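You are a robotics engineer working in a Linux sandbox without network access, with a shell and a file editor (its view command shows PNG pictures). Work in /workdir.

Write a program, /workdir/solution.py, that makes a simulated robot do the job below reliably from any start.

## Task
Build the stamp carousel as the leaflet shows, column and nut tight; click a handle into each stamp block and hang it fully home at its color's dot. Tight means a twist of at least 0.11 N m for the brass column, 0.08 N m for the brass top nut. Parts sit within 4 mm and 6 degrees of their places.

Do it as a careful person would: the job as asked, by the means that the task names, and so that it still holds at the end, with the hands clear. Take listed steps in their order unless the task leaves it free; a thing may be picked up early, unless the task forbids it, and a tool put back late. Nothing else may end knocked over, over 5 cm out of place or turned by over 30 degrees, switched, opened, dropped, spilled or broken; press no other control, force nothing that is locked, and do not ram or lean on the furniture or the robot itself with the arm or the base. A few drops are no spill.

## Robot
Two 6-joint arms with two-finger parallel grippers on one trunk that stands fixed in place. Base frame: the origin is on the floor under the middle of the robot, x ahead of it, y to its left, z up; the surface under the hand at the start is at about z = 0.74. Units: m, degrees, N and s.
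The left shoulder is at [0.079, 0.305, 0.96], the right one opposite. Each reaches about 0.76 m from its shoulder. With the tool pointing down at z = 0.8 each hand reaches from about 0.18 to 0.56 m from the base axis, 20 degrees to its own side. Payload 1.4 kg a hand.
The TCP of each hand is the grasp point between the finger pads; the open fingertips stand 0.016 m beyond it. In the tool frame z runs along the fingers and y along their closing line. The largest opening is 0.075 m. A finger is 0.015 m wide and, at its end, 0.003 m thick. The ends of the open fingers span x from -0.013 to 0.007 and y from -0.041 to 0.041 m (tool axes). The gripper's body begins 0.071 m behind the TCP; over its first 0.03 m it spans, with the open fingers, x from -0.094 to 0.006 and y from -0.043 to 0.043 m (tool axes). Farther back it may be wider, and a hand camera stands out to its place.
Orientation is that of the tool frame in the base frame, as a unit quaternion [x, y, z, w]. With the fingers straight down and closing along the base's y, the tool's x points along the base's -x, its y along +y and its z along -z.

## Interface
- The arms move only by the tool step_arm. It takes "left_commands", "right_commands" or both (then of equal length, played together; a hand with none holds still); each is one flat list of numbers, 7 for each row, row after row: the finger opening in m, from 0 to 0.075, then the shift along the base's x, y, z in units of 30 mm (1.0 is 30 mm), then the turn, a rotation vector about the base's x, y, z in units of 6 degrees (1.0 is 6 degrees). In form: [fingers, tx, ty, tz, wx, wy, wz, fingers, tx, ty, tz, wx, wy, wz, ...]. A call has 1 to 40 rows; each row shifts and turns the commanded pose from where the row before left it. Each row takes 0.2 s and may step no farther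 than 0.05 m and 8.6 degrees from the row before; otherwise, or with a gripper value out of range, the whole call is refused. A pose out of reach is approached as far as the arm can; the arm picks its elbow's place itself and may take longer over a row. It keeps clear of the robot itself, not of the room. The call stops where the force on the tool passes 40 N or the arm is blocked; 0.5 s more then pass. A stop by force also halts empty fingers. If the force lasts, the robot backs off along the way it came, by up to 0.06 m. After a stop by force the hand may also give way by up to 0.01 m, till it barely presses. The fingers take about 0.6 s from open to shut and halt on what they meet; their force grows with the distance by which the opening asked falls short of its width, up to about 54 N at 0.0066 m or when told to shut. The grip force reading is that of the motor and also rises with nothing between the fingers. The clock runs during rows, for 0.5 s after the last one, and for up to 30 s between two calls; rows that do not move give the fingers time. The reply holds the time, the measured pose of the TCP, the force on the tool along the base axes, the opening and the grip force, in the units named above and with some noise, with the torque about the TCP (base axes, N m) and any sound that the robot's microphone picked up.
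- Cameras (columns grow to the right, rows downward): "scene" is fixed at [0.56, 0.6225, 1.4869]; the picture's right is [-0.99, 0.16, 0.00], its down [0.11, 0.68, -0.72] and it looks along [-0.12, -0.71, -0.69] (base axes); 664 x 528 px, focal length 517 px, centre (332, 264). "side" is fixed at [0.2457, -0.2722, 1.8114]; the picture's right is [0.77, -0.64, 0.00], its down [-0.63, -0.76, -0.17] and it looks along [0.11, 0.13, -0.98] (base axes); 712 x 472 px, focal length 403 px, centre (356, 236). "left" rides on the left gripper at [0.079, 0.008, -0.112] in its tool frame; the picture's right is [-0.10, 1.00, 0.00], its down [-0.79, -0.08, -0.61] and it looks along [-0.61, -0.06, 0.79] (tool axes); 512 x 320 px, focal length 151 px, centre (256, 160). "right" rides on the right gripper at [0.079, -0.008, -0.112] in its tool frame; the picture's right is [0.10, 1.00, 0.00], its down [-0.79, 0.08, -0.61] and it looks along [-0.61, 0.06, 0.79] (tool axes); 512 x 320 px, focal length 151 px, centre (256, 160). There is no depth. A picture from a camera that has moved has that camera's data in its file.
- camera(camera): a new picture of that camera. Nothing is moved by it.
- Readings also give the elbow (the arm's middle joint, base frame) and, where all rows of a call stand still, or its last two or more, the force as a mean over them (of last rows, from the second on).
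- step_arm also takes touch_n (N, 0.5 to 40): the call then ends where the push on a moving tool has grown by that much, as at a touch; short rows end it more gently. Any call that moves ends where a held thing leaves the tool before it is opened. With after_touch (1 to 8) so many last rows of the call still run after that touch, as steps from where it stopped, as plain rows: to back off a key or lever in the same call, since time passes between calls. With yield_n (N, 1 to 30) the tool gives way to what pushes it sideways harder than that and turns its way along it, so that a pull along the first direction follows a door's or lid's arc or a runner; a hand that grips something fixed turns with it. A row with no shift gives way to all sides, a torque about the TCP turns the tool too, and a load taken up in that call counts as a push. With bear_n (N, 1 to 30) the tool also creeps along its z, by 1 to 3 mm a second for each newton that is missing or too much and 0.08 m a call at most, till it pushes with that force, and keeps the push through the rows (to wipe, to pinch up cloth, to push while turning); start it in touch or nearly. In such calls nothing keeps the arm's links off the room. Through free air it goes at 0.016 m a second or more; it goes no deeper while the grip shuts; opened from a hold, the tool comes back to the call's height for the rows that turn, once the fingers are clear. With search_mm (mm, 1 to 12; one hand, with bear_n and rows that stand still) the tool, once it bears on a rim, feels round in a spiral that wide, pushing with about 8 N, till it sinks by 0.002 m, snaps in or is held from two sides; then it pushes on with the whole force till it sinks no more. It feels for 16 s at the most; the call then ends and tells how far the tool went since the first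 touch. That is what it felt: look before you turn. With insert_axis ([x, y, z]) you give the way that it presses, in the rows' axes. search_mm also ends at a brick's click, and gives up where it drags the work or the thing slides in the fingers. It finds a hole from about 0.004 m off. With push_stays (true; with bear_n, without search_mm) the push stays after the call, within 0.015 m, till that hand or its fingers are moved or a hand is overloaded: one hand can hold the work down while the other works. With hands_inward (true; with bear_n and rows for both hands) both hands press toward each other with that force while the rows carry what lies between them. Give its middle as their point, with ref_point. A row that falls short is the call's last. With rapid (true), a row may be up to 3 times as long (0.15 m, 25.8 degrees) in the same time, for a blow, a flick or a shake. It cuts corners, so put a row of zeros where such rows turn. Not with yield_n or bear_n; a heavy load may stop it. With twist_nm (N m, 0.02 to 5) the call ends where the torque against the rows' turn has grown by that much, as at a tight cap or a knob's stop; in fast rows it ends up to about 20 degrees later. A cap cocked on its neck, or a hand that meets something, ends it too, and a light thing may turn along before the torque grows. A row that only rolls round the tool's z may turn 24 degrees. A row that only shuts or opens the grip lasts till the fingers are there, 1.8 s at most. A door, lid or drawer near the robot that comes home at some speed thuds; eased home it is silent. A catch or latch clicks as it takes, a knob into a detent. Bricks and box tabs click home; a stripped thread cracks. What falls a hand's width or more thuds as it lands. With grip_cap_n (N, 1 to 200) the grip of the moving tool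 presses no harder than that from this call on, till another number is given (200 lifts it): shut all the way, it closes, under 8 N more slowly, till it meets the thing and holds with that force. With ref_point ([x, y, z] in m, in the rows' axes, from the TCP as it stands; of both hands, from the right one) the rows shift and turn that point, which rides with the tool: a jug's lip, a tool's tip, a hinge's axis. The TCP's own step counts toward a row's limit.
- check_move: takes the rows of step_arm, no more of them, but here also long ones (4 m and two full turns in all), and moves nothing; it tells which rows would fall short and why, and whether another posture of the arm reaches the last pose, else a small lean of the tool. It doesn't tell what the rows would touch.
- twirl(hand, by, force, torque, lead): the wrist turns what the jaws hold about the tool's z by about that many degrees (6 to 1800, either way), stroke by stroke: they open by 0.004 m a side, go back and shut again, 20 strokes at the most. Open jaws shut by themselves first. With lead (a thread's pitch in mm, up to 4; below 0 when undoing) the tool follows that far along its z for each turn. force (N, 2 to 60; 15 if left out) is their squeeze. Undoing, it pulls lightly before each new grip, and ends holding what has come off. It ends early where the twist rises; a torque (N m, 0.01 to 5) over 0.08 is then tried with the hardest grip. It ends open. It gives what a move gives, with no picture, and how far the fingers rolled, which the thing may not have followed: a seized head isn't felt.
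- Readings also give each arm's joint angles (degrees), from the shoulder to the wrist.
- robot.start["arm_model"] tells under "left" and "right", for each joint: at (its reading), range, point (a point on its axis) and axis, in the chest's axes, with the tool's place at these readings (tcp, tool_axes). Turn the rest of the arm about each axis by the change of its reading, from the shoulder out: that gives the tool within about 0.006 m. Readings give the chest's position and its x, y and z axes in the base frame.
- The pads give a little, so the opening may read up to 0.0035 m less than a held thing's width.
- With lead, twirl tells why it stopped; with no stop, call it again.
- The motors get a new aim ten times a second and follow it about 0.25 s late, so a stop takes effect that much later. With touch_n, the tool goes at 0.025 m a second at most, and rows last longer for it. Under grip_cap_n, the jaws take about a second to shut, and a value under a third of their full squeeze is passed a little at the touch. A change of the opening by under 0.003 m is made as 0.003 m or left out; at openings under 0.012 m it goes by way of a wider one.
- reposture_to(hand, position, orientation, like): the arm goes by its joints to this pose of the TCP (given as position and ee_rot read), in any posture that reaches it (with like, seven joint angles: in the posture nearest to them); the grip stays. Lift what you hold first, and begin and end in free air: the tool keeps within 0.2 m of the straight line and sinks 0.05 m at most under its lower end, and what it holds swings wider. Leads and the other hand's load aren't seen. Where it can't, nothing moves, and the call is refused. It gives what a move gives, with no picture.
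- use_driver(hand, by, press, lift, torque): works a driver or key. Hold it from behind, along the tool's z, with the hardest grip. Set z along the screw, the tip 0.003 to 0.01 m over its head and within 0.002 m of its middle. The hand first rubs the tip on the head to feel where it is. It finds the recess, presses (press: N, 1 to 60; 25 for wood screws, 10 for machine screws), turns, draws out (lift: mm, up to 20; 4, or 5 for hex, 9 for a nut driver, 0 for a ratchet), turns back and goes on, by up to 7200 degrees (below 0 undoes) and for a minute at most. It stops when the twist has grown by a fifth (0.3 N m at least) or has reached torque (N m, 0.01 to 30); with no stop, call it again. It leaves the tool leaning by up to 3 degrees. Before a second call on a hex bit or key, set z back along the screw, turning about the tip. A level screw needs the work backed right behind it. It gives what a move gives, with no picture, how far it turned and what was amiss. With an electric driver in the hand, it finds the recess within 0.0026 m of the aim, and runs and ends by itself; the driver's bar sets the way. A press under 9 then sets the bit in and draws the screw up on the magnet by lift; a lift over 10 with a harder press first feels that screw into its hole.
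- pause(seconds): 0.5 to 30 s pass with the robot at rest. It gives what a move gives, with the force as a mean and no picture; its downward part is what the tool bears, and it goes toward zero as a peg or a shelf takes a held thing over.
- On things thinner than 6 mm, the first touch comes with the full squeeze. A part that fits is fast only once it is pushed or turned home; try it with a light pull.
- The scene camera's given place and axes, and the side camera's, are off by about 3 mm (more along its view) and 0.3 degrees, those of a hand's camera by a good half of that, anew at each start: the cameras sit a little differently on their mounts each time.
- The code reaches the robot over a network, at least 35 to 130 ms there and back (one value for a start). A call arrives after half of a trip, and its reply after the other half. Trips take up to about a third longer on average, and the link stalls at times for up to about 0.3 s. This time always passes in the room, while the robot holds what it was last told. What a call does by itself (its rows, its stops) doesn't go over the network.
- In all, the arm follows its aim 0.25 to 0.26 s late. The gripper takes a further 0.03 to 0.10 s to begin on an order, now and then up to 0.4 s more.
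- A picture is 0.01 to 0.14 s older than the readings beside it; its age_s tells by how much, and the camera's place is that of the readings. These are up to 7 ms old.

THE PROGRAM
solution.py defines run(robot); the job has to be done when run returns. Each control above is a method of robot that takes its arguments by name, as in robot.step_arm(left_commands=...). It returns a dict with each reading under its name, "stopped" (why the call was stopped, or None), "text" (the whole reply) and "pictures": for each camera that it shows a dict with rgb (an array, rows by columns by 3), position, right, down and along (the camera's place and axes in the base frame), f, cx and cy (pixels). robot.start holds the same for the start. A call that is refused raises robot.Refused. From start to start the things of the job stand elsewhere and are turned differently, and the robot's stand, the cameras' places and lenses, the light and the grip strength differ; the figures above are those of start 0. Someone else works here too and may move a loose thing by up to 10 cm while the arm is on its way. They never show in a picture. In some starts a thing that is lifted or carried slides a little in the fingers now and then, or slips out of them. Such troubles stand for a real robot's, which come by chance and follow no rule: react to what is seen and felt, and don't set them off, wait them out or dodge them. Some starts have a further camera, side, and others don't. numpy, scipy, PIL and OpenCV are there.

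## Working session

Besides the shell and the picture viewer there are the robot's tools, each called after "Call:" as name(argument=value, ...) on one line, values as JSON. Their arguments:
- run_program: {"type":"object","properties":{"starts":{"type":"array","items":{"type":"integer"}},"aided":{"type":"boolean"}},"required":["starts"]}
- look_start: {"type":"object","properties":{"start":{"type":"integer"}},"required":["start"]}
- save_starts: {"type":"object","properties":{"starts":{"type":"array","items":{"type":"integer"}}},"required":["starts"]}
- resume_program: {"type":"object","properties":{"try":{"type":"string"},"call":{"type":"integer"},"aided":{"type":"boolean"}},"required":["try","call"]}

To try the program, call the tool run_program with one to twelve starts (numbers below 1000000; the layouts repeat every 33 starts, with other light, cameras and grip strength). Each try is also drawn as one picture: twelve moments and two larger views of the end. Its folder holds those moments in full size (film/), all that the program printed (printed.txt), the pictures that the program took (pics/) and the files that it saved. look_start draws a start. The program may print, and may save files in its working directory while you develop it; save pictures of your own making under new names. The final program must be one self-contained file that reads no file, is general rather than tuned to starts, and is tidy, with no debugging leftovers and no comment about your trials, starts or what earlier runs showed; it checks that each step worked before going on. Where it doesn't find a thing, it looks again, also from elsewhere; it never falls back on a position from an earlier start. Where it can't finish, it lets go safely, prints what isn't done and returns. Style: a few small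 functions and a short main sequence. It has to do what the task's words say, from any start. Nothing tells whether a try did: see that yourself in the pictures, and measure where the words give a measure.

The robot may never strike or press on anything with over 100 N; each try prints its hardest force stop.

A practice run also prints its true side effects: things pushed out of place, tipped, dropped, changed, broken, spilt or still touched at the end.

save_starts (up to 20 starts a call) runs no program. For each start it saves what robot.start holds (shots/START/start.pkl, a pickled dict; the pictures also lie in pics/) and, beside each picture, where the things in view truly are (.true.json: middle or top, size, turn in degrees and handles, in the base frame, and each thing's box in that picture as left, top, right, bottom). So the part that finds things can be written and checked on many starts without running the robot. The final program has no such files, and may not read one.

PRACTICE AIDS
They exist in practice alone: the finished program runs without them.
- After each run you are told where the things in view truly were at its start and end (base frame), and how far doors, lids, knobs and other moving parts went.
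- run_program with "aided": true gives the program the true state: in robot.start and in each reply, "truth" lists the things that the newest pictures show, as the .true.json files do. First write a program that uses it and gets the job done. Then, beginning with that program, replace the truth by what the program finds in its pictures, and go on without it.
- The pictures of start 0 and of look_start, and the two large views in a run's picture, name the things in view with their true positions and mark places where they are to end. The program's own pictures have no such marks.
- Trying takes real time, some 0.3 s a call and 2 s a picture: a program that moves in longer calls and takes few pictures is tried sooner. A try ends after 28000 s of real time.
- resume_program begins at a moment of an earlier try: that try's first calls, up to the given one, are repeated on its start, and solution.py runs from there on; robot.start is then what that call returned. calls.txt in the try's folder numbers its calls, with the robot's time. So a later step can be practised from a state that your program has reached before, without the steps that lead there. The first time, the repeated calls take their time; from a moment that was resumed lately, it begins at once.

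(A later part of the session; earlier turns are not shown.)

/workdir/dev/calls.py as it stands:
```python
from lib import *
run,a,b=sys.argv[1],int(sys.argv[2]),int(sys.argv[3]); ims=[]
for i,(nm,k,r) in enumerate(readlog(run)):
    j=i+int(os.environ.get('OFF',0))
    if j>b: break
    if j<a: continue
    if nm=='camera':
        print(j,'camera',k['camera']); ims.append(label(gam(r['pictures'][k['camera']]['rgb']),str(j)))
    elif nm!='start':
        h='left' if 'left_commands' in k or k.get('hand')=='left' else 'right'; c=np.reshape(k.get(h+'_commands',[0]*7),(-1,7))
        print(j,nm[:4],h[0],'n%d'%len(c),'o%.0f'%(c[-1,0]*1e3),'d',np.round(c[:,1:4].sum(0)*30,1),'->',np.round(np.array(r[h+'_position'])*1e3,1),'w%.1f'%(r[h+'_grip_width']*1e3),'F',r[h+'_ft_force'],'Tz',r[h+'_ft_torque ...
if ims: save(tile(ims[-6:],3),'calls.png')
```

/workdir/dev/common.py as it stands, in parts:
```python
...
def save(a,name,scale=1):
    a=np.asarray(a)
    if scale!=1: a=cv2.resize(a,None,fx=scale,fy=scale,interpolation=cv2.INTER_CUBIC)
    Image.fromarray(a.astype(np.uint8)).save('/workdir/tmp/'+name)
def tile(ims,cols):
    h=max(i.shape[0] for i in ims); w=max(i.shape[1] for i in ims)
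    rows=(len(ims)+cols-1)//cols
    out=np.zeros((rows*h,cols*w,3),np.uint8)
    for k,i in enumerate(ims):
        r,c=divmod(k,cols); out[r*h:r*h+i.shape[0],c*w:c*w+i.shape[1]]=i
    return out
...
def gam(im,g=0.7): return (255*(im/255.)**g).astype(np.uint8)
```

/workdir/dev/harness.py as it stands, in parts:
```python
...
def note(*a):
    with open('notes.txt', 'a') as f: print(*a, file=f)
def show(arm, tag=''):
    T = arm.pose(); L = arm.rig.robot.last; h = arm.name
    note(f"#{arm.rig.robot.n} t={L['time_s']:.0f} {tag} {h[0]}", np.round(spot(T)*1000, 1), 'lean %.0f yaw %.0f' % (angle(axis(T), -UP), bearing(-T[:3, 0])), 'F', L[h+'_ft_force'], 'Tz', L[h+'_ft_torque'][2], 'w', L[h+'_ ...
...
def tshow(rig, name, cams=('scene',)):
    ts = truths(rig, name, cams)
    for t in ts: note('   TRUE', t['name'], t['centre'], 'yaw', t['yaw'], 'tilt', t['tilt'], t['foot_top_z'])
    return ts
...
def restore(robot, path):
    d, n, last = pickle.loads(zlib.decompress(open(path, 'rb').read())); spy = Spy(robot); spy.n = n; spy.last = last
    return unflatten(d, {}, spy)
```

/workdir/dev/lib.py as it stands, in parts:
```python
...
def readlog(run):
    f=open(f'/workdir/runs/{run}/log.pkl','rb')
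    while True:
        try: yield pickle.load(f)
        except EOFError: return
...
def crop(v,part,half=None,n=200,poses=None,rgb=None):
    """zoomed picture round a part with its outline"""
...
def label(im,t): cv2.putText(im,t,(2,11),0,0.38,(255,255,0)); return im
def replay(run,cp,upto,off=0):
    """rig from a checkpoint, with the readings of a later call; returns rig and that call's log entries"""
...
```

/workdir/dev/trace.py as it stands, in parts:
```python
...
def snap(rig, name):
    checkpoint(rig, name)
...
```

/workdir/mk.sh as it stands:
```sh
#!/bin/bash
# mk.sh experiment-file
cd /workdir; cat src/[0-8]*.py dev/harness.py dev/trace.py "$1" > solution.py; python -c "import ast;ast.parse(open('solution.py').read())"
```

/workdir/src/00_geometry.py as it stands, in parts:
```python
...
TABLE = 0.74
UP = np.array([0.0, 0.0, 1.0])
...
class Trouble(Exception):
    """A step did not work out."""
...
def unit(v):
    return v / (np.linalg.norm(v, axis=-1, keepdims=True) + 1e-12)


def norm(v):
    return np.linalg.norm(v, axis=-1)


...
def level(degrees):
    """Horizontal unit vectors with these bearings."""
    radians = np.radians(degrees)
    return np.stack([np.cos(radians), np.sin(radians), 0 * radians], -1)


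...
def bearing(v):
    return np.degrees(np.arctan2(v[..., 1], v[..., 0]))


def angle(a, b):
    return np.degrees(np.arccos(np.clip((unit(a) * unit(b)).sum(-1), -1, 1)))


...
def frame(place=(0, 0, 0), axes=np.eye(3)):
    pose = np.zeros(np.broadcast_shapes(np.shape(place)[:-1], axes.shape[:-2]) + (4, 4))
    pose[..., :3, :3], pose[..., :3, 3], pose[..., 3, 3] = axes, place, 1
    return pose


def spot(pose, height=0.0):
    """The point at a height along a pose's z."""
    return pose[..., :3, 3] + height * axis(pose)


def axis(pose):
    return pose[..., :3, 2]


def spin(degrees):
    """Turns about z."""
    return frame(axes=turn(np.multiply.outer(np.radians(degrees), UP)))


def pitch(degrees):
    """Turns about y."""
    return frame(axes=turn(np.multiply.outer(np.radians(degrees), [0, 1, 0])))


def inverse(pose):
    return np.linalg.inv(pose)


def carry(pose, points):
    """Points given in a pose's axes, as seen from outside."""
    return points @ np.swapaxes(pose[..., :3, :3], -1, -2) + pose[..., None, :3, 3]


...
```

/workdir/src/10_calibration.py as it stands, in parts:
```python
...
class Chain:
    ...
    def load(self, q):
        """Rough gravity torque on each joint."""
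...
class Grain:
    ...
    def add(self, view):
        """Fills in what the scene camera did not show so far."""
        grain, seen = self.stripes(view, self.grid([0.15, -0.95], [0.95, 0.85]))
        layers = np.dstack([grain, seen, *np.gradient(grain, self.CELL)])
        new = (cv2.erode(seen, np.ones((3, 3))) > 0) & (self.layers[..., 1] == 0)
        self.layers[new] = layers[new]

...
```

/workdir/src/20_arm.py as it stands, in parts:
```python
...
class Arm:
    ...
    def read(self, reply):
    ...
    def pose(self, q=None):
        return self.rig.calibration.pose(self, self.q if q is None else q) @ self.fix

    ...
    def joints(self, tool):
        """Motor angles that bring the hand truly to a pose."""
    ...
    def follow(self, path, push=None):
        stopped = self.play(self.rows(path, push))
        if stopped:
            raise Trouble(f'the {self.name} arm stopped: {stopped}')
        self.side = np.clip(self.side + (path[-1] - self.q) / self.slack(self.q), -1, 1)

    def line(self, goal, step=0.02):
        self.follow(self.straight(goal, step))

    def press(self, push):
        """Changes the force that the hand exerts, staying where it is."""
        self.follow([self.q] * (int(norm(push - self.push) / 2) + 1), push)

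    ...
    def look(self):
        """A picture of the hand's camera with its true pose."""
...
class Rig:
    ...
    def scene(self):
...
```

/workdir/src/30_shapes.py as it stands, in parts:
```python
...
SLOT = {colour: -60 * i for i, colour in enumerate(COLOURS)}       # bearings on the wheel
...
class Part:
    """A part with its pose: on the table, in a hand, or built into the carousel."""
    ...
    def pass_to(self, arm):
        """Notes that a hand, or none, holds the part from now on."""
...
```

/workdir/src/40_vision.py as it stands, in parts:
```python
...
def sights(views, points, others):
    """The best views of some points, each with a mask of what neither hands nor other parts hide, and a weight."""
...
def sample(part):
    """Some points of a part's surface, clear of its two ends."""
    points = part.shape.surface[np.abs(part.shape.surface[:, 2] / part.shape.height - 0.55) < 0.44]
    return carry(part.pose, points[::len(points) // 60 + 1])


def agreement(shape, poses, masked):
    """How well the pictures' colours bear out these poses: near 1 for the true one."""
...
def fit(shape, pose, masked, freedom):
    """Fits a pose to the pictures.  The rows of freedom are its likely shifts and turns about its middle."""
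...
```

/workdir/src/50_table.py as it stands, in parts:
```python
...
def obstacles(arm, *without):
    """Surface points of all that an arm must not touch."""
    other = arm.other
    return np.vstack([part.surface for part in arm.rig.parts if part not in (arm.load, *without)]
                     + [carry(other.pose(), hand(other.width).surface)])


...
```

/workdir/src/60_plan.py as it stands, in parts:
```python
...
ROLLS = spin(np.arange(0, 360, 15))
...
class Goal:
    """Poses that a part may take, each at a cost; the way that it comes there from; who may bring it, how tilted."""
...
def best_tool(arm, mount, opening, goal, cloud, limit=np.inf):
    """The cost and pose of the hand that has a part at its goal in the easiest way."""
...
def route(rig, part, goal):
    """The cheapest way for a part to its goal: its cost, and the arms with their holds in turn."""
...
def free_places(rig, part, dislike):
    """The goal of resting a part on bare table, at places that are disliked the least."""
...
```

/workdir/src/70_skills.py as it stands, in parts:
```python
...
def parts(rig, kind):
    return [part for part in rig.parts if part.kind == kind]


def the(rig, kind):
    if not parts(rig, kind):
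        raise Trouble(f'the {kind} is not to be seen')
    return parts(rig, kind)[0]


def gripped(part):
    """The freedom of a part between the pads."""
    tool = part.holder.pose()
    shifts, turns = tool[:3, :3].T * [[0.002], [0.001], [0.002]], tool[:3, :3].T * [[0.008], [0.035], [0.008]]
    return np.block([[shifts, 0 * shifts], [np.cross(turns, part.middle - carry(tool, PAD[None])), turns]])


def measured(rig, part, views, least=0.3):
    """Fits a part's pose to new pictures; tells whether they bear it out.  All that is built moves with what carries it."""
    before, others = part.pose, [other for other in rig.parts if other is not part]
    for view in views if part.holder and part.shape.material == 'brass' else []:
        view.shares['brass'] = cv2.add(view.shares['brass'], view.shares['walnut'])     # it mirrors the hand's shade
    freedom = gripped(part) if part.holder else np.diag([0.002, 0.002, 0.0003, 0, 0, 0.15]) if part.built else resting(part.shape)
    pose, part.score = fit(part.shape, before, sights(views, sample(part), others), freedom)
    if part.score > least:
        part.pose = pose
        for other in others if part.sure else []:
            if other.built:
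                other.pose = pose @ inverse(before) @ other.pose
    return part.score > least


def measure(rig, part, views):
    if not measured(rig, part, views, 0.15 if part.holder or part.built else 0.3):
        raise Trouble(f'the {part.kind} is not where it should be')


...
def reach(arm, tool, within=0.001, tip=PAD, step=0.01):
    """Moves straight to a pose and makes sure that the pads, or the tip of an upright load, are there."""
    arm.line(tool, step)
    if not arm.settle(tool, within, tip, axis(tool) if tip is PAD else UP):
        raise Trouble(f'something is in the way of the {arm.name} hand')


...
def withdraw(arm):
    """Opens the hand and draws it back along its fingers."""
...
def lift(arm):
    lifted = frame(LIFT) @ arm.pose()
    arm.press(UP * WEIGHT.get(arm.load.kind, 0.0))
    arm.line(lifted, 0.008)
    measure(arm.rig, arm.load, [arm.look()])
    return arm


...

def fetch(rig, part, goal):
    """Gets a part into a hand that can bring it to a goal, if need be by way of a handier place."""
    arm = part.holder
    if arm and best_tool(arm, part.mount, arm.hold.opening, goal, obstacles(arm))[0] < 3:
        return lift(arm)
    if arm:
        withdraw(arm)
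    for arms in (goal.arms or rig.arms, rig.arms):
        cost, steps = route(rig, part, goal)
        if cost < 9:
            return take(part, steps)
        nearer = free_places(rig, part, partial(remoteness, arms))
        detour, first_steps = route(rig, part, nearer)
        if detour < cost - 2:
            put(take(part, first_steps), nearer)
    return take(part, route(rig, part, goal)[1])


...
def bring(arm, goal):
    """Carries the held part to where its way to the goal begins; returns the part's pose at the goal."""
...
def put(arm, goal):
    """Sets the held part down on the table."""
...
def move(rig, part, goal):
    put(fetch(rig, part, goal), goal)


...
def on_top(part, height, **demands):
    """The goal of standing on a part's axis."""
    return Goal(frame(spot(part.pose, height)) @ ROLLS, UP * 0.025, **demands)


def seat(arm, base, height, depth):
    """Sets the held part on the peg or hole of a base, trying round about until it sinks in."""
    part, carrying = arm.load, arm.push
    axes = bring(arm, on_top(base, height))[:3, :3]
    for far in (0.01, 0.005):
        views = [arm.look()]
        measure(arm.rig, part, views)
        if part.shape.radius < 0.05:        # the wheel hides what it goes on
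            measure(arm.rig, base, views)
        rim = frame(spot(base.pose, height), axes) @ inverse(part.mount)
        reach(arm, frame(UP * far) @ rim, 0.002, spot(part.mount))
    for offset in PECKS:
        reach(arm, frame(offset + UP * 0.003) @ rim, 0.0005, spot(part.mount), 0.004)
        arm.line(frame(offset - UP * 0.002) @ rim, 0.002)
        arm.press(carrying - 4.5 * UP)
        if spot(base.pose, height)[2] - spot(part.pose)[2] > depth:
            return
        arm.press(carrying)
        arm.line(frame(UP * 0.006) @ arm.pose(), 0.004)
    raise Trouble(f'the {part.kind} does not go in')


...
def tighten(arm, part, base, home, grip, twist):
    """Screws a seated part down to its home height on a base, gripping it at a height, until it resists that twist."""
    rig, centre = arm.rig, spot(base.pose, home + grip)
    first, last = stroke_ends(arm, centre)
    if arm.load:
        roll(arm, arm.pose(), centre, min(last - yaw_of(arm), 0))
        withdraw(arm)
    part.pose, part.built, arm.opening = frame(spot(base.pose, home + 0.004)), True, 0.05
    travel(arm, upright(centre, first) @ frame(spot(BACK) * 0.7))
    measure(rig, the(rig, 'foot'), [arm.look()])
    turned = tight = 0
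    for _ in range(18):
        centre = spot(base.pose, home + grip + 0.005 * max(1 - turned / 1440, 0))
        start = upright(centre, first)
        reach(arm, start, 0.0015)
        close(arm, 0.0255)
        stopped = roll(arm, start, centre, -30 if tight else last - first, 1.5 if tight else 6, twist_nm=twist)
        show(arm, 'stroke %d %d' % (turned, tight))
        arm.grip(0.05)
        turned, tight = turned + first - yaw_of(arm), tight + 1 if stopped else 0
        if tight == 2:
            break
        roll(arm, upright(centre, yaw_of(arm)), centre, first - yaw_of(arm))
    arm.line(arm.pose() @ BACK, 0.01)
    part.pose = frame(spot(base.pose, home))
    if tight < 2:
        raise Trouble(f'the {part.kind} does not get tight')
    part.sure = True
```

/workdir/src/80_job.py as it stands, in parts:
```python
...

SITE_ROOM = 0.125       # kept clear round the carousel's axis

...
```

Call:
resume_program(try="024_start0", call=228, aided=true)

```text
start 0: the program ran to its end; ended at 480 s after 23 calls; force stops 0; side effects: wj carousel knob is still touched; picture: runs/025_start0/film.png
truly, at the start (base frame, m): carousel foot middle [0.411, -0.119, 0.755], turned 92.0 degrees; slotted wheel middle [0.576, -0.345, 0.751], turned -180.0 degrees; red stamp block middle [0.566, 0.105, 0.75], turned -48.0 degrees; orange stamp block middle [0.419, 0.223, 0.75], turned -15.0 degrees; yellow stamp block middle [0.485, 0.044, 0.75], turned -45.0 degrees; green stamp block middle [0.326, 0.028, 0.75], turned -67.0 degrees; blue stamp block middle [0.478, 0.119, 0.75], turned -121.0 degrees; purple stamp block middle [0.573, 0.261, 0.75], turned -67.0 degrees; brass column middle [0.581, -0.061, 0.754], turned -106.0 degrees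; brass top nut middle [0.39, -0.495, 0.752], turned 110.0 degrees; stamp handle middle [0.279, -0.242, 0.752], turned 129.0 degrees; stamp handle middle [0.354, -0.36, 0.774], turned -90.0 degrees; stamp handle middle [0.265, -0.362, 0.752], turned -156.0 degrees; stamp handle middle [0.366, -0.22, 0.752], turned 129.0 degrees; stamp handle middle [0.41, -0.36, 0.774], turned -90.0 degrees; stamp handle middle [0.41, -0.415, 0.774], turned -90.0 degrees
truly, at the end (base frame, m): carousel foot middle [0.407, -0.102, 0.755], turned 82.0 degrees; slotted wheel middle [0.407, -0.101, 0.856], turned -153.0 degrees; red stamp block middle [0.566, 0.105, 0.75], turned -48.0 degrees; orange stamp block middle [0.419, 0.223, 0.75], turned -15.0 degrees; yellow stamp block middle [0.485, 0.044, 0.75], turned -45.0 degrees; green stamp block middle [0.326, 0.028, 0.75], turned -67.0 degrees; blue stamp block middle [0.478, 0.119, 0.75], turned -121.0 degrees; purple stamp block middle [0.573, 0.261, 0.75], turned -67.0 degrees; brass column middle [0.407, -0.102, 0.819], turned -9.0 degrees; brass top nut middle [0.415, -0.104, 0.916], turned -105.0 degrees; stamp handle middle [0.279, -0.242, 0.752], turned 129.0 degrees; stamp handle middle [0.354, -0.36, 0.774], turned -90.0 degrees; stamp handle middle [0.265, -0.362, 0.752], turned -156.0 degrees; stamp handle middle [0.366, -0.22, 0.752], turned 129.0 degrees; stamp handle middle [0.41, -0.36, 0.774], turned -90.0 degrees; stamp handle middle [0.41, -0.415, 0.774], turned -90.0 degrees
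Traceback (most recent call last):
  File "solution.py", line 1666, in g
    r = f(*a, **k)
  File "solution.py", line 1495, in seat
    measure(arm.rig, base, views)
    ~~~~~~~^^^^^^^^^^^^^^^^^^^^^^
  File "solution.py", line 1345, in measure
    raise Trouble(f'the {part.kind} is not where it should be')
<run_path>.Trouble: the column is not where it should be
```

```bash
cd /workdir; cat runs/025_start0/notes.txt | cut -c1-220
```

```text
#229 t=447 down r [ 398.9 -114.6  892.4] lean 18 yaw 27 F [-1.5, -0.4, 10.3] Tz 0.03 w 0.0266  
[ 0.4055 -0.1092  0.8687]
#230 t=449 down r [ 399.1 -114.8  892. ] lean 18 yaw 27 F [-0.3, -1.9, 12.2] Tz 0.0 w 0.0266  
[ 0.4058 -0.1093  0.8684]
#231 t=450 down r [ 399.5 -115.   891.5] lean 19 yaw 27 F [-2.1, -1.2, 14.6] Tz -0.01 w 0.0266  
[ 0.4063 -0.1095  0.868 ]
#232 t=452 down r [ 399.2 -114.5  891. ] lean 19 yaw 27 F [-3.6, -1.4, 16.8] Tz 0.04 w 0.0266  
[ 0.4061 -0.1089  0.8675]
#233 t=454 down r [ 399.4 -114.8  890.9] lean 19 yaw 27 F [-3.6, -1.6, 19.7] Tz 0.03 w 0.0264  
[ 0.4064 -0.1092  0.8674]
   TRUE slotted wheel [0.406, -0.104, 0.879] yaw -151.0 tilt 1 [0.866, 0.892]
   TRUE slotted wheel [0.407, -0.101, 0.856] yaw -153.0 tilt 0 [0.845, 0.867]
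  #239 meas wheel sc 0.27 d[-0.6 2.2 0.2] r23.1 at [406.4 -106.8 867.9] true-[-0.9 -5.8 22.9] tilt 1.3/0 
CHECKPOINT wheel call 239
  #239 t=457 route nut cost 3.3 R s9 tilt0 at[-4.0 11.0] o46 c2.4 (0.4s)
#239 t=457 pick R nut
  #241 meas nut sc 0.50 d[0.5 1.3 -0.1] r0.2 at [390.9 -505.0 741.8] true-[0.9 -10.0 1.8] tilt 0.1/0 
  #243 meas nut sc 0.53 d[0.5 1.7 -0.2] r0.1 at [391.4 -503.4 741.6] true-[1.3 -8.4 1.6] tilt 0.1/0 
  #249 meas nut sc 0.38 d[2.4 0.5 -0.5] r0.7 in hand [-6.7 1.5 9.7] a[ 0.01 -0.   -1.  ] true-[1.6 -8.6 1.5] tilt 0.5/1 
CHECKPOINT nutheld call 249
#249 t=472 seat R column
  #251 meas nut sc 0.38 d[-0.7 0.9 -0.5] r0.4 in hand [-7.8 1.7 10.2] a[ 0.02 -0.   -1.  ] true-[-4.5 -3.7 0.4] tilt 0.9/0 
  #251 meas column sc 0.00 d[0.0 0.0 0.0] r0.0 at [406.9 -109.3 759.9] true-[-0.1 -7.3 -0.6] tilt 0.0/0 FAILED
Traceback (most recent call last):
  File "solution.py", line 1691, in run
    try: experiment(robot)
         ~~~~~~~~~~^^^^^^^
  File "solution.py", line 1700, in experiment
    seat(L,column,0.117,0.002); show(L,'seated'); tshow(rig,'nut'); snap(rig,'nutseated')
    ~~~~^^^^^^^^^^^^^^^^^^^^^^
  File "solution.py", line 1666, in g
    r = f(*a, **k)
  File "solution.py", line 1495, in seat
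    measure(arm.rig, base, views)
    ~~~~~~~^^^^^^^^^^^^^^^^^^^^^^
  File "solution.py", line 1345, in measure
    raise Trouble(f'the {part.kind} is not where it should be')
<run_path>.Trouble: the column is not where it should be
```

```bash
cd /workdir; python - <<'E'
p='src/70_skills.py'; s=open(p).read()
s=s.replace('''    arm = part.holder
    if arm and best_tool(arm, part.mount, arm.hold.opening, goal, obstacles(arm))[0] < 3:
        return lift(arm)
    if arm:
        withdraw(arm)
''','''    if part.holder and ease(part.holder, goal) < 9:
        return part.holder
    empty_hands(rig)
''')
s=s.replace('''def fetch(rig, part, goal):''','''def ease(arm, goal):
    """What it costs to have the held part at a goal."""
    suits = arm in (goal.arms or arm.rig.arms) and abs(arm.hold.tilt) <= goal.tilt
    return best_tool(arm, arm.load.mount, arm.hold.opening, goal, obstacles(arm))[0] if suits else np.inf


def empty_hands(rig):
    for arm in rig.arms:
        if arm.load:
            put(arm, free_places(rig, arm.load, partial(remoteness, [arm])))


def fetch(rig, part, goal):''')
s=s.replace('''    measure(arm.rig, arm.load, [arm.look()])
    return arm
''','''    measure(arm.rig, arm.load, [arm.look()])
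''')
s=s.replace('''    pose, part.score = fit(part.shape, before, sights(views, sample(part), others), freedom)
''','''    masked, turned = sights(views, sample(part), others), before @ ROLLS
    start = turned[agreement(part.shape, turned, masked).argmax()] if part.shape.dots and part.built else before
    pose, part.score = fit(part.shape, start, masked, freedom)
''')
s=s.replace('''        if part.shape.radius < 0.05:        # the wheel hides what it goes on
''','''        if part.kind != 'wheel':        # which hides what it goes on
''')
s=s.replace('''    measure(rig, the(rig, 'foot'), [arm.look()])
    turned''','''    measure(rig, base, [arm.look()])
    turned''')
open(p,'w').write(s)

p='src/80_job.py'; s=open(p).read()
s+='''

def screw_on(rig, kind, base, top, sink, home, grip, twist):
    """Sets a part on the thread that ends at a height over a base, and tightens it."""
    part = the(rig, kind)
    if not part.built:
        seat(fetch(rig, part, on_top(base, top, arms=[rig.builder], tilt=0)), base, top, sink)
    tighten(rig.builder, part, base, home, grip, twist)


def fit_column(rig):
    screw_on(rig, 'column', the(rig, 'foot'), top=0.03, sink=0.0035, home=0.02, grip=0.083, twist=0.15)


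def fit_nut(rig):
    screw_on(rig, 'nut', the(rig, 'wheel'), top=0.0325, sink=0.002, home=0.0235, grip=0.0125, twist=0.13)


def join(rig, block, handle):
    """Notes that a block and the handle in the hand have become a stamp."""
    arm, stamp = handle.holder, Part(block.kind.replace('block', 'stamp'), handle.pose @ frame(-UP * 0.012))
    handle.pass_to(None)
    stamp.pass_to(arm)
    rig.parts = [part for part in rig.parts if part not in (block, handle)] + [stamp]
    rig.stock.remove('handle')
    rig.stock[rig.stock.index(block.kind)] = stamp.kind


def easiest_handle(rig, goal):
    """The cost of bringing a handle to a goal, and that handle."""
    costs = [(ease(handle.holder, goal) - 9 if handle.holder else route(rig, handle, goal)[0], handle)
             for handle in parts(rig, 'handle') or [the(rig, 'handle')]]
    return min(costs, key=lambda entry: entry[0])


def click_handle(colour, rig):
    block = the(rig, f'{colour} block')
    socket = lambda: on_top(block, 0.021, tilt=10)
    cost, handle = easiest_handle(rig, socket())
    if cost > 8 or block.holder or angle(axis(block.pose), UP) > 20:
        move(rig, block, free_places(rig, block, partial(remoteness, rig.arms)))
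        cost, handle = easiest_handle(rig, socket())
    arm = fetch(rig, handle, socket())
    seat(arm, block, 0.021, 0.004)
    rig.heard = ''
    for force in (20, 28):
        arm.press(-force * UP)
        show(arm, 'pressed')
        if 'snap' in rig.heard:
            arm.press(0 * UP)
            return join(rig, block, handle)
    raise Trouble(f'the handle does not click into the {colour} block')


def slot(wheel, colour, radius, over=0.0):
    """Where a stamp's bottom is in or before its slot, with its knob so far over the wheel."""
    return carry(wheel.pose, [level(SLOT[colour]) * radius + UP * (over - 0.0465)])[0]


def hang_stamp(colour, rig):
    stamp, wheel = the(rig, f'{colour} stamp'), the(rig, 'wheel')
    place = partial(slot, wheel, colour)
    goal = lambda: Goal(frame(place(HOME, 0.005)) @ ROLLS, place(HOME + 0.05) - place(HOME))
    if stamp.holder and spot(stamp.pose)[2] < TABLE + 0.01:
        (lift if ease(stamp.holder, goal()) < 3 else withdraw)(stamp.holder)
    arm = fetch(rig, stamp, goal())
    axes = bring(arm, goal())[:3, :3]
    tool = lambda radius, over: frame(place(radius, over), axes) @ inverse(stamp.mount)
    for radius in (0.09, 0.078):
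        views = [arm.look(), rig.scene()]
        measure(rig, stamp, views)
        measure(rig, wheel, views)
        reach(arm, tool(radius, 0.006), 0.0015, spot(stamp.mount, 0.04))
    arm.line(tool(HOME - 0.002, 0.006), 0.003); show(arm, 'in'); note(norm((stamp.middle - wheel.middle)[:2]))
    arm.press(3 * unit(place(0) - place(1))); show(arm, 'pushed'); note(norm((stamp.middle - wheel.middle)[:2]))
    arm.line(frame(UP * (place(HOME)[2] - spot(stamp.pose)[2])) @ arm.pose(), 0.002); show(arm, 'down'); note(norm((stamp.middle - wheel.middle)[:2]))
    withdraw(arm)
    stamp.pose, stamp.built = frame(place(HOME)), True
    views = [arm.look(), rig.scene()]
    measure(rig, wheel, views)
    measure(rig, stamp, views)
    note('off', 1000 * (spot(stamp.pose) - place(HOME)))
    if norm(spot(stamp.pose) - place(HOME)) > 0.003:
        raise Trouble(f'the {colour} stamp is not home')
    stamp.sure = True
'''
s=s.replace("SITE_ROOM = 0.125 ","HOME = 0.056        # from the wheel's axis to a stamp that is home in its slot\nSITE_ROOM = 0.125 ")
open(p,'w').write(s)
E
cat > dev/x8.py <<'E'
def experiment(robot):
    rig,_=restore(robot,'/workdir/runs/024_start0/cp_wheelseated.pkl'); L=rig.builder; foot=the(rig,'foot'); column=the(rig,'column'); wheel=the(rig,'wheel'); A=wheel.holder
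    rng=np.random.default_rng(1); top=A.pose(); z=lambda: spot(wheel.pose)[2]
    for trial in range(6):
        if trial:
            A.press(UP*1.0); A.line(frame(UP*0.003)@top,0.004); A.line(frame(level(rng.uniform(0,360))*0.003+UP*0.002)@top); A.press(-UP*2); show(A,'rest'); note(z())
        A.press(-UP*(1.0 if trial%2 else 2.5)); here=frame(-UP*0.001)@A.pose()
        for k,b in enumerate((0,90,45,135,20,110)):
            if z()<0.864: break
            d=level(b)*0.004
            A.follow([A.joints(frame(d*s)@here) for s in (0.5,1,0.5,0,-0.5,-1,-0.5,0)]); note('   pass',k,spot(wheel.pose),A.force)
        A.line(frame(-UP*0.008)@A.pose(),0.003); note('  trial',trial,z(),A.force)
    A.line(frame(UP*(0.843-z()))@A.pose(),0.004); note(z(),A.force)
    tshow(rig,'wheel'); withdraw(A); wheel.pose=frame(spot(column.pose,0.0845))@spin(bearing(wheel.pose[:3,0])); wheel.built=True; measure(rig,wheel,[A.look()]); wheel.sure=True; tshow(rig,'wheel'); snap(rig,'wheel')
    fit_nut(rig); tshow(rig,'nut'); tshow(rig,'foot'); tshow(rig,'wheel'); snap(rig,'nut')
    for c in ('orange','red'):
        click_handle(c,rig); snap(rig,c+'click'); hang_stamp(c,rig); tshow(rig,c); tshow(rig,'wheel'); snap(rig,c)
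E
./mk.sh dev/x8.py
```

```text
(no output)
```

Call:
resume_program(try="024_start0", call=228, aided=true)

```text
start 0: the program ran to its end; ended at 627 s after 114 calls; force stops 1, the hardest at 40 N; side effects: wj carousel column is still touched; picture: runs/026_start0/film.png
truly, at the start (base frame, m): carousel foot middle [0.411, -0.119, 0.755], turned 92.0 degrees; slotted wheel middle [0.576, -0.345, 0.751], turned -180.0 degrees; red stamp block middle [0.566, 0.105, 0.75], turned -48.0 degrees; orange stamp block middle [0.419, 0.223, 0.75], turned -15.0 degrees; yellow stamp block middle [0.485, 0.044, 0.75], turned -45.0 degrees; green stamp block middle [0.326, 0.028, 0.75], turned -67.0 degrees; blue stamp block middle [0.478, 0.119, 0.75], turned -121.0 degrees; purple stamp block middle [0.573, 0.261, 0.75], turned -67.0 degrees; brass column middle [0.581, -0.061, 0.754], turned -106.0 degrees; brass top nut middle [0.39, -0.495, 0.752], turned 110.0 degrees; stamp handle middle [0.279, -0.242, 0.752], turned 129.0 degrees; stamp handle middle [0.354, -0.36, 0.774], turned -90.0 degrees; stamp handle middle [0.265, -0.362, 0.752], turned -156.0 degrees; stamp handle middle [0.366, -0.22, 0.752], turned 129.0 degrees; stamp handle middle [0.41, -0.36, 0.774], turned -90.0 degrees; stamp handle middle [0.41, -0.415, 0.774], turned -90.0 degrees
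truly, at the end (base frame, m): carousel foot middle [0.407, -0.102, 0.755], turned 82.0 degrees; slotted wheel middle [0.408, -0.102, 0.856], turned -151.0 degrees; red stamp block middle [0.566, 0.105, 0.75], turned -48.0 degrees; orange stamp block middle [0.419, 0.223, 0.75], turned -15.0 degrees; yellow stamp block middle [0.485, 0.044, 0.75], turned -45.0 degrees; green stamp block middle [0.326, 0.028, 0.75], turned -67.0 degrees; blue stamp block middle [0.478, 0.119, 0.75], turned -121.0 degrees; purple stamp block middle [0.573, 0.261, 0.75], turned -67.0 degrees; brass column middle [0.407, -0.102, 0.819], turned -9.0 degrees; brass top nut middle [0.398, 0.065, 0.753], turned 26.0 degrees; stamp handle middle [0.279, -0.242, 0.752], turned 129.0 degrees; stamp handle middle [0.354, -0.36, 0.774], turned -90.0 degrees; stamp handle middle [0.265, -0.362, 0.752], turned -156.0 degrees; stamp handle middle [0.366, -0.22, 0.752], turned 129.0 degrees; stamp handle middle [0.41, -0.36, 0.774], turned -90.0 degrees; stamp handle middle [0.41, -0.415, 0.774], turned -90.0 degrees
Traceback (most recent call last):
  File "solution.py", line 1613, in screw_on
    tighten(rig.builder, part, base, home, grip, twist)
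    ~~~~~~~^^^^^^^^^^^^^^^^^^^^^^^^^^^^^^^^^^^^^^^^^^^^
  File "solution.py", line 1560, in tighten
    close(arm, 0.0255)
    ~~~~~^^^^^^^^^^^^^
  File "solution.py", line 1370, in close
    raise Trouble(f'the {arm.name} hand missed its hold')
<run_path>.Trouble: the right hand missed its hold
```

```bash
cd /workdir; cat runs/026_start0/notes.txt | cut -c1-200
```

```text
   pass 0 [ 0.4062 -0.1102  0.8693] [-1.1 -1.7  2.6]
   pass 1 [ 0.4053 -0.1087  0.8691] [-2.6 -1.5  2.7]
   pass 2 [ 0.4058 -0.1093  0.8691] [-2.2 -0.9  3.2]
   pass 3 [ 0.4055 -0.1086  0.8696] [1.5 0.  4.3]
   pass 4 [ 0.4058 -0.1093  0.869 ] [-1.7 -2.   3.6]
   pass 5 [ 0.4056 -0.1086  0.8692] [-1.2 -0.2  3.2]
  trial 0 0.8687768136675031 [-1.5 -1.8  9.3]
#240 t=465 rest r [ 399.4 -114.3  893. ] lean 18 yaw 28 F [-0.1, 0.9, 4.6] Tz -0.05 w 0.0266  
0.8693436558399908
   pass 0 [ 0.4069 -0.1096  0.8691] [-1.9 -0.7  3.8]
   pass 1 [ 0.4064 -0.1087  0.8692] [-1.8 -0.6  3.9]
   pass 2 [ 0.4066 -0.1091  0.8691] [-1.5 -0.7  2.8]
   pass 3 [ 0.4065 -0.1087  0.8695] [1.9 0.2 3.8]
   pass 4 [ 0.4066 -0.1089  0.8691] [-1.8 -1.5  3. ]
   pass 5 [ 0.4065 -0.1086  0.8692] [-0.8 -0.9  4. ]
  trial 1 0.8685019772976276 [-0.1 -0.5 11.9]
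#252 t=484 rest r [ 401.4 -115.7  892.6] lean 17 yaw 28 F [-1.5, -0.5, 6.3] Tz -0.04 w 0.0266  
0.86875891964014
   pass 0 [ 0.4077 -0.1099  0.8686] [-3.4 -1.7  8.2]
   pass 1 [ 0.4069 -0.1088  0.8684] [-2.8 -0.7  7.8]
   pass 2 [ 0.4071 -0.1087  0.8684] [-1.3 -1.6  8.1]
   pass 3 [ 0.4075 -0.109   0.8688] [ 1.4 -0.4  9.1]
   pass 4 [ 0.4075 -0.109   0.8682] [-1.5 -0.5  9. ]
   pass 5 [ 0.4076 -0.109   0.8686] [-1.2 -1.2  6.3]
  trial 2 0.8676678104467871 [-0.7 -1.1 16.7]
#264 t=503 rest r [ 401.  -113.3  892. ] lean 18 yaw 27 F [-0.3, -0.2, 9.2] Tz 0.04 w 0.0264  
0.8682516216391059
   pass 0 [ 0.4078 -0.1093  0.8681] [-2.5 -0.7  9.8]
   pass 1 [ 0.4077 -0.1081  0.8683] [-2.  -1.2  8.7]
   pass 2 [ 0.408  -0.1081  0.8683] [-2.8 -2.   9. ]
   pass 3 [ 0.4081 -0.1082  0.8687] [1.3 0.6 9.7]
   pass 4 [ 0.4084 -0.1085  0.8683] [-2.3 -2.1  9.7]
   pass 5 [ 0.408  -0.1077  0.8683] [-1.4 -1.6  8.7]
  trial 3 0.8675563580637428 [-2.3 -1.8 15.6]
#276 t=522 rest r [ 402.7 -115.2  891.6] lean 18 yaw 27 F [-1.1, -0.1, 11.6] Tz -0.01 w 0.0264  
0.8678864129336522
   pass 0 [ 0.4093 -0.1099  0.8676] [-2.5  0.  13.1]
   pass 1 [ 0.4084 -0.1081  0.8677] [-2.2 -1.7 11.6]
   pass 2 [ 0.409  -0.1089  0.8674] [-3.2 -1.1 12.5]
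   pass 3 [ 0.4085 -0.1079  0.8681] [ 1.2  0.5 12.7]
   pass 4 [ 0.4088 -0.1086  0.8673] [-2.8 -1.3 13.9]
   pass 5 [ 0.409  -0.1087  0.8675] [-1.7 -1.  12.8]
  trial 4 0.8667911860330288 [-1.5 -0.8 20.9]
#288 t=541 rest r [ 401.1 -112.9  891.9] lean 19 yaw 27 F [0.2, 0.3, 10.4] Tz 0.04 w 0.0264  
0.8682951085586242
   pass 0 [ 0.4088 -0.1089  0.8677] [-1.4 -1.3 12.2]
   pass 1 [ 0.4084 -0.1075  0.868 ] [-0.8 -0.8 13. ]
   pass 2 [ 0.4083 -0.1074  0.868 ] [-1.5 -1.3 12.1]
   pass 3 [ 0.4083 -0.1074  0.8683] [ 0.6 -0.1 14.2]
   pass 4 [ 0.4085 -0.1076  0.8678] [-2.3 -1.9 13. ]
   pass 5 [ 0.4085 -0.1074  0.868 ] [-1.6 -1.  12.4]
  trial 5 0.8669348203272329 [-1.3 -1.  20.9]
0.860911280311502 [-4.8 -2.4 28.9]
   TRUE slotted wheel [0.409, -0.102, 0.879] yaw -155.0 tilt 1 [0.866, 0.892]
  #302 meas wheel sc 0.74 d[1.3 2.3 0.1] r0.1 at [408.2 -107.1 844.5] true-[0.2 -5.1 -0.5] tilt 0.0/0 
   TRUE slotted wheel [0.408, -0.102, 0.856] yaw -151.0 tilt 0 [0.845, 0.867]
CHECKPOINT wheel call 303
  #303 t=562 route nut cost 3.1 R s9 tilt0 at[-4.0 11.0] o46 c2.4 (0.3s)
#303 t=562 pick R nut
  #305 meas nut sc 0.52 d[0.4 1.7 -0.1] r0.2 at [390.7 -504.6 741.8] true-[0.7 -9.6 1.8] tilt 0.1/0 
  #307 meas nut sc 0.54 d[0.6 1.1 -0.2] r0.2 at [391.4 -503.5 741.6] true-[1.3 -8.5 1.6] tilt 0.1/0 
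  #318 meas nut sc 0.42 d[2.6 0.3 -0.8] r0.7 in hand [-6.3 1.4 9.6] a[ 0.01 -0.   -1.  ] true-[1.4 -8.6 1.6] tilt 2.8/2 
#318 t=581 seat R wheel
  #320 meas nut sc 0.43 d[-0.8 0.6 -0.6] r0.4 in hand [-7.2 1.8 10.2] a[ 0.02 -0.   -1.  ] true-[-4.6 -3.9 0.2] tilt 0.8/1 
  #320 meas wheel sc 0.76 d[-2.6 -1.1 0.2] r0.0 at [405.6 -108.2 844.6] true-[-2.4 -6.2 -0.4] tilt 0.0/0 
  #323 meas nut sc 0.36 d[-0.3 0.2 -0.9] r0.3 in hand [-7.6 1.9 11.1] a[ 0.02 -0.   -1.  ] true-[-4.4 -3.4 -1.2] tilt 0.3/1 
  #323 meas wheel sc 0.76 d[-0.2 -0.3 0.2] r0.0 at [405.4 -108.5 844.9] true-[-2.6 -6.5 -0.1] tilt 0.0/0 
  #338 meas wheel sc 0.85 d[0.3 -0.3 0.1] r0.0 at [405.7 -108.9 845.0] true-[-2.3 -6.9 -0.0] tilt 0.0/0 
Traceback (most recent call last):
  File "solution.py", line 1788, in run
    try: experiment(robot)
         ~~~~~~~~~~^^^^^^^
  File "solution.py", line 1804, in experiment
    fit_nut(rig); tshow(rig,'nut'); tshow(rig,'foot'); tshow(rig,'wheel'); snap(rig,'nut')
    ~~~~~~~^^^^^
  File "solution.py", line 1621, in fit_nut
    screw_on(rig, 'nut', the(rig, 'wheel'), top=0.0325, sink=0.002, home=0.0235, grip=0.0125, twist=0.13)
    ~~~~~~~~^^^^^^^^^^^^^^^^^^^^^^^^^^^^^^^^^^^^^^^^^^^^^^^^^^^^^^^^^^^^^^^^^^^^^^^^^^^^^^^^^^^^^^^^^^^^^
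  File "solution.py", line 1613, in screw_on
    tighten(rig.builder, part, base, home, grip, twist)
    ~~~~~~~^^^^^^^^^^^^^^^^^^^^^^^^^^^^^^^^^^^^^^^^^^^^
  File "solution.py", line 1560, in tighten
    close(arm, 0.0255)
    ~~~~~^^^^^^^^^^^^^
  File "solution.py", line 1370, in close
    raise Trouble(f'the {arm.name} hand missed its hold')
<run_path>.Trouble: the right hand missed its hold
```

```bash
cd /workdir; OFF=228 python dev/calls.py 026_start0 319 342 | cut -c1-170;  cat > dev/v16.py <<'E'
from lib import *
ims=[]
rig,V=replay('026_start0','026_start0/cp_wheel.pkl',338,228)
for j in (307,318,320,323,338):
    im=gam(V[j].rgb); ims.append(label(cv2.resize(im[85:215,190:320],None,fx=3,fy=3,interpolation=cv2.INTER_CUBIC),str(j)))
for i,(nm,k,r) in enumerate(readlog('026_start0')):
    if i+228 in (307,318,320,323,338): print(i+228,[(t['name'],t['centre']) for t in r['truth'] if 'nut' in t['name'] or 'wheel' in t['name']])
save(tile(ims,5),'calls.png')
E
python dev/v16.py
```

```text
319 step r n32 o0 d [ 10.4 397.7 115.6] -> [ 411.4 -103.2  915.8] w25.0 F [-2.2, -1.3, -1.7] Tz -0.01 t589 
320 camera right
321 step r n3 o0 d [-3.9 -4.3 -8.9] -> [ 409.6 -105.8  902.1] w25.0 F [1.8, 0.6, -0.3] Tz 0.03 t590 
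322 step r n2 o0 d [-3.5 -2.7  0.1] -> [ 407.7 -108.1  902.6] w25.0 F [0.6, 1.0, -1.3] Tz 0.0 t591 
323 camera right
324 step r n2 o0 d [ 1.4  0.6 -4.1] -> [ 407.9 -108.7  899.8] w25.0 F [0.8, 1.0, -0.9] Tz 0.02 t592 
325 step r n2 o0 d [ -1.4  -0.2 -10.3] -> [ 407.5 -108.8  895.9] w25.0 F [-1.1, 0.1, -0.2] Tz 0.01 t594 
326 step r n2 o0 d [-0.6  1.8 -0.5] -> [ 407.6 -107.3  894.6] w25.0 F [0.2, 0.7, -0.2] Tz 0.02 t594 
327 step r n2 o0 d [ 0.8 -2.5  0.6] -> [ 406.5 -109.6  893.7] w25.0 F [-0.7, -1.1, -1.6] Tz 0.01 t595 
328 step r n2 o0 d [ 0.7  3.4 -0.7] -> [ 406.8 -107.8  893.6] w25.0 F [-0.4, -0.5, -1.2] Tz -0.02 t596 
329 step r n2 o0 d [ 1.3 -1.5  0.5] -> [ 407.2 -108.6  893.4] w25.0 F [-1.6, -1.3, -0.3] Tz 0.0 t597 
330 step r n3 o0 d [-1.9 -1.2 -5.6] -> [ 407.9 -107.2  891.6] w25.0 F [0.4, 0.0, 1.1] Tz 0.04 t598 
331 step r n3 o0 d [ -5.8  -0.4 -11.7] -> [ 408.1 -107.6  891. ] w25.0 F [0.7, 1.0, 6.2] Tz -0.02 t600 
332 step r n40 o0 d [-2.  10.8  9.7] -> [407.9 -93.4 894.7] w25.0 F [2.2, 1.5, 3.8] Tz -0.01 t608 
333 step r n2 o0 d [ 4.6  5.5 10.9] -> [408.3 -92.8 895.5] w25.0 F [2.7, -0.5, 1.1] Tz 0.01 t609 
334 step r n1 o46 d [0. 0. 0.] -> [408.3 -92.9 895.4] w46.1 F [1.0, 0.4, -0.5] Tz -0.03 t610  heard: thud
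335 step r n6 o46 d [ 3.2 -3.  54.2] -> [405.5 -96.1 943.8] w46.1 F [0.1, 0.0, -1.8] Tz -0.03 t612 
336 step r n40 o50 d [-26.3 -31.2   7.9] -> [ 382.  -127.6  955.6] w49.9 F [2.4, 2.0, 0.0] Tz -0.03 t621 
337 step r n6 o50 d [ 22.8  20.2 -43.9] -> [ 403.4 -107.4  919.9] w49.9 F [0.5, -0.4, 1.7] Tz 0.0 t622 
338 camera right
339 step r n5 o50 d [  0.6  -1.  -34.6] -> [ 405.2 -107.   886.1] w49.9 F [0.3, -0.2, 0.7] Tz 0.0 t624 
340 step r n2 o50 d [ 2.8  1.3 10.9] -> [ 405.  -106.9  886.6] w49.9 F [1.5, 1.0, -1.3] Tz 0.01 t625 
341 step r n2 o50 d [2.  0.3 2.9] -> [ 406.6 -105.7  889.7] w49.9 F [1.2, 0.4, -0.1] Tz -0.01 t626 
342 step r n1 o0 d [0. 0. 0.] -> [ 406.5 -106.3  890. ] w4.6 F [1.1, 1.1, -0.4] Tz -0.01 t628 
307 [('slotted wheel', [0.408, -0.102, 0.856]), ('brass top nut', [0.39, -0.495, 0.752])]
318 [('slotted wheel', [0.408, -0.102, 0.856]), ('brass top nut', [0.4, -0.498, 0.787])]
320 [('slotted wheel', [0.408, -0.102, 0.856]), ('brass top nut', [0.414, -0.1, 0.913])]
323 [('slotted wheel', [0.408, -0.102, 0.856]), ('brass top nut', [0.41, -0.105, 0.9])]
338 [('slotted wheel', [0.408, -0.102, 0.856]), ('brass top nut', [0.398, 0.065, 0.753])]
```

View /workdir/tmp/calls.png

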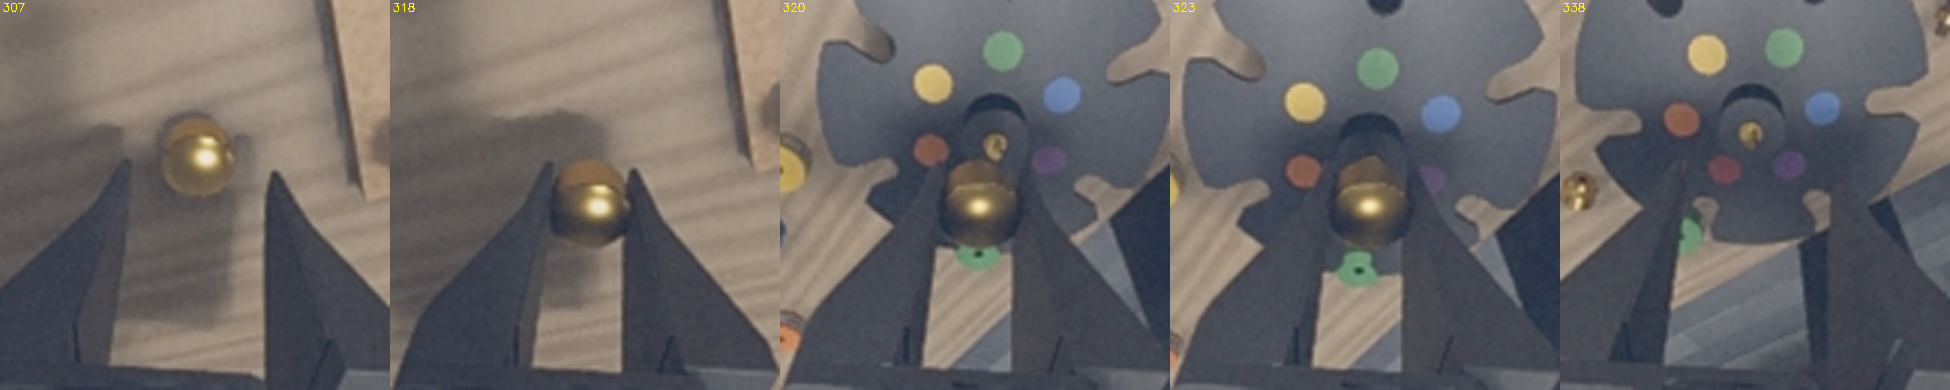

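```bash
cd /workdir; cat > dev/v16.py <<'E'
from lib import *
ims=[]
for j in (318,320,323):
    rig,V=replay('026_start0','026_start0/cp_wheel.pkl',j,228); v=V[j]; A=rig.right; nut=the(rig,'nut'); wheel=the(rig,'wheel')
    nut.pass_to(A); nut.mount=frame([-0.005,0.0015,0.010])@pitch(180)@frame(-UP*0.009); T={t['name']:np.array(t['centre']) for t in rig.robot.truth}
    if j>318:
        for _ in range(2): measured(rig,wheel,[v])
        off=spot(wheel.pose,0.011)-T['slotted wheel']
    else: off=np.array([1.0,-8.3,1.6])/1000
    true=frame(T['brass top nut']+off-UP*0.012); print(j,'fix',np.round(spot(A.fix)*1000,1),'off',off*1000,'true in hand',carry(inverse(A.pose()),[spot(true,0.009)])[0]*1000)
    out=[]
    for broad in (0,1):
        if broad: v.shares['brass']=cv2.add(v.shares['brass'],v.shares['walnut'])
        M=sights([v],sample(nut),[p for p in rig.parts if p is not nut]); p=nut.pose
        for _ in range(2): p,sc=fit(nut.shape,p,M,gripped(nut))
        print('   ',broad,'%.2f'%sc,carry(inverse(A.pose()),[spot(p,0.009)])[0]*1000); out.append(p)
    ims+=[crop(v,nut,0.022,300,[(true,(0,255,0))]),crop(v,nut,0.022,300,[(out[1],(255,0,0))],rgb=np.dstack([v.shares['brass'],np.uint8(M[0][1]*100),v.shares['dark']]))]
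save(tile(ims,6),'calls.png')
E
python dev/v16.py
```

```text
318 fix [ 0.2  0.4 -0.2] off [ 1.  -8.3  1.6] true in hand [-5.629  1.562  9.548]
    0 0.35 [-7.728  2.843 11.785]
    1 0.43 [-7.752  2.578 11.924]
320 fix [ 0.5 -0.8  0.1] off [-2.49  -6.356 -0.226] true in hand [-3.982  1.116 10.657]
    0 0.40 [-0.318  3.532 15.198]
    1 0.39 [-7.697  1.644 10.98 ]
323 fix [ 0.4 -0.6  0.3] off [-2.535 -6.508 -0.076] true in hand [-3.922  1.798 10.033]
    0 0.26 [-7.27   2.688  9.829]
    1 0.36 [-7.579  1.625 10.847]
```

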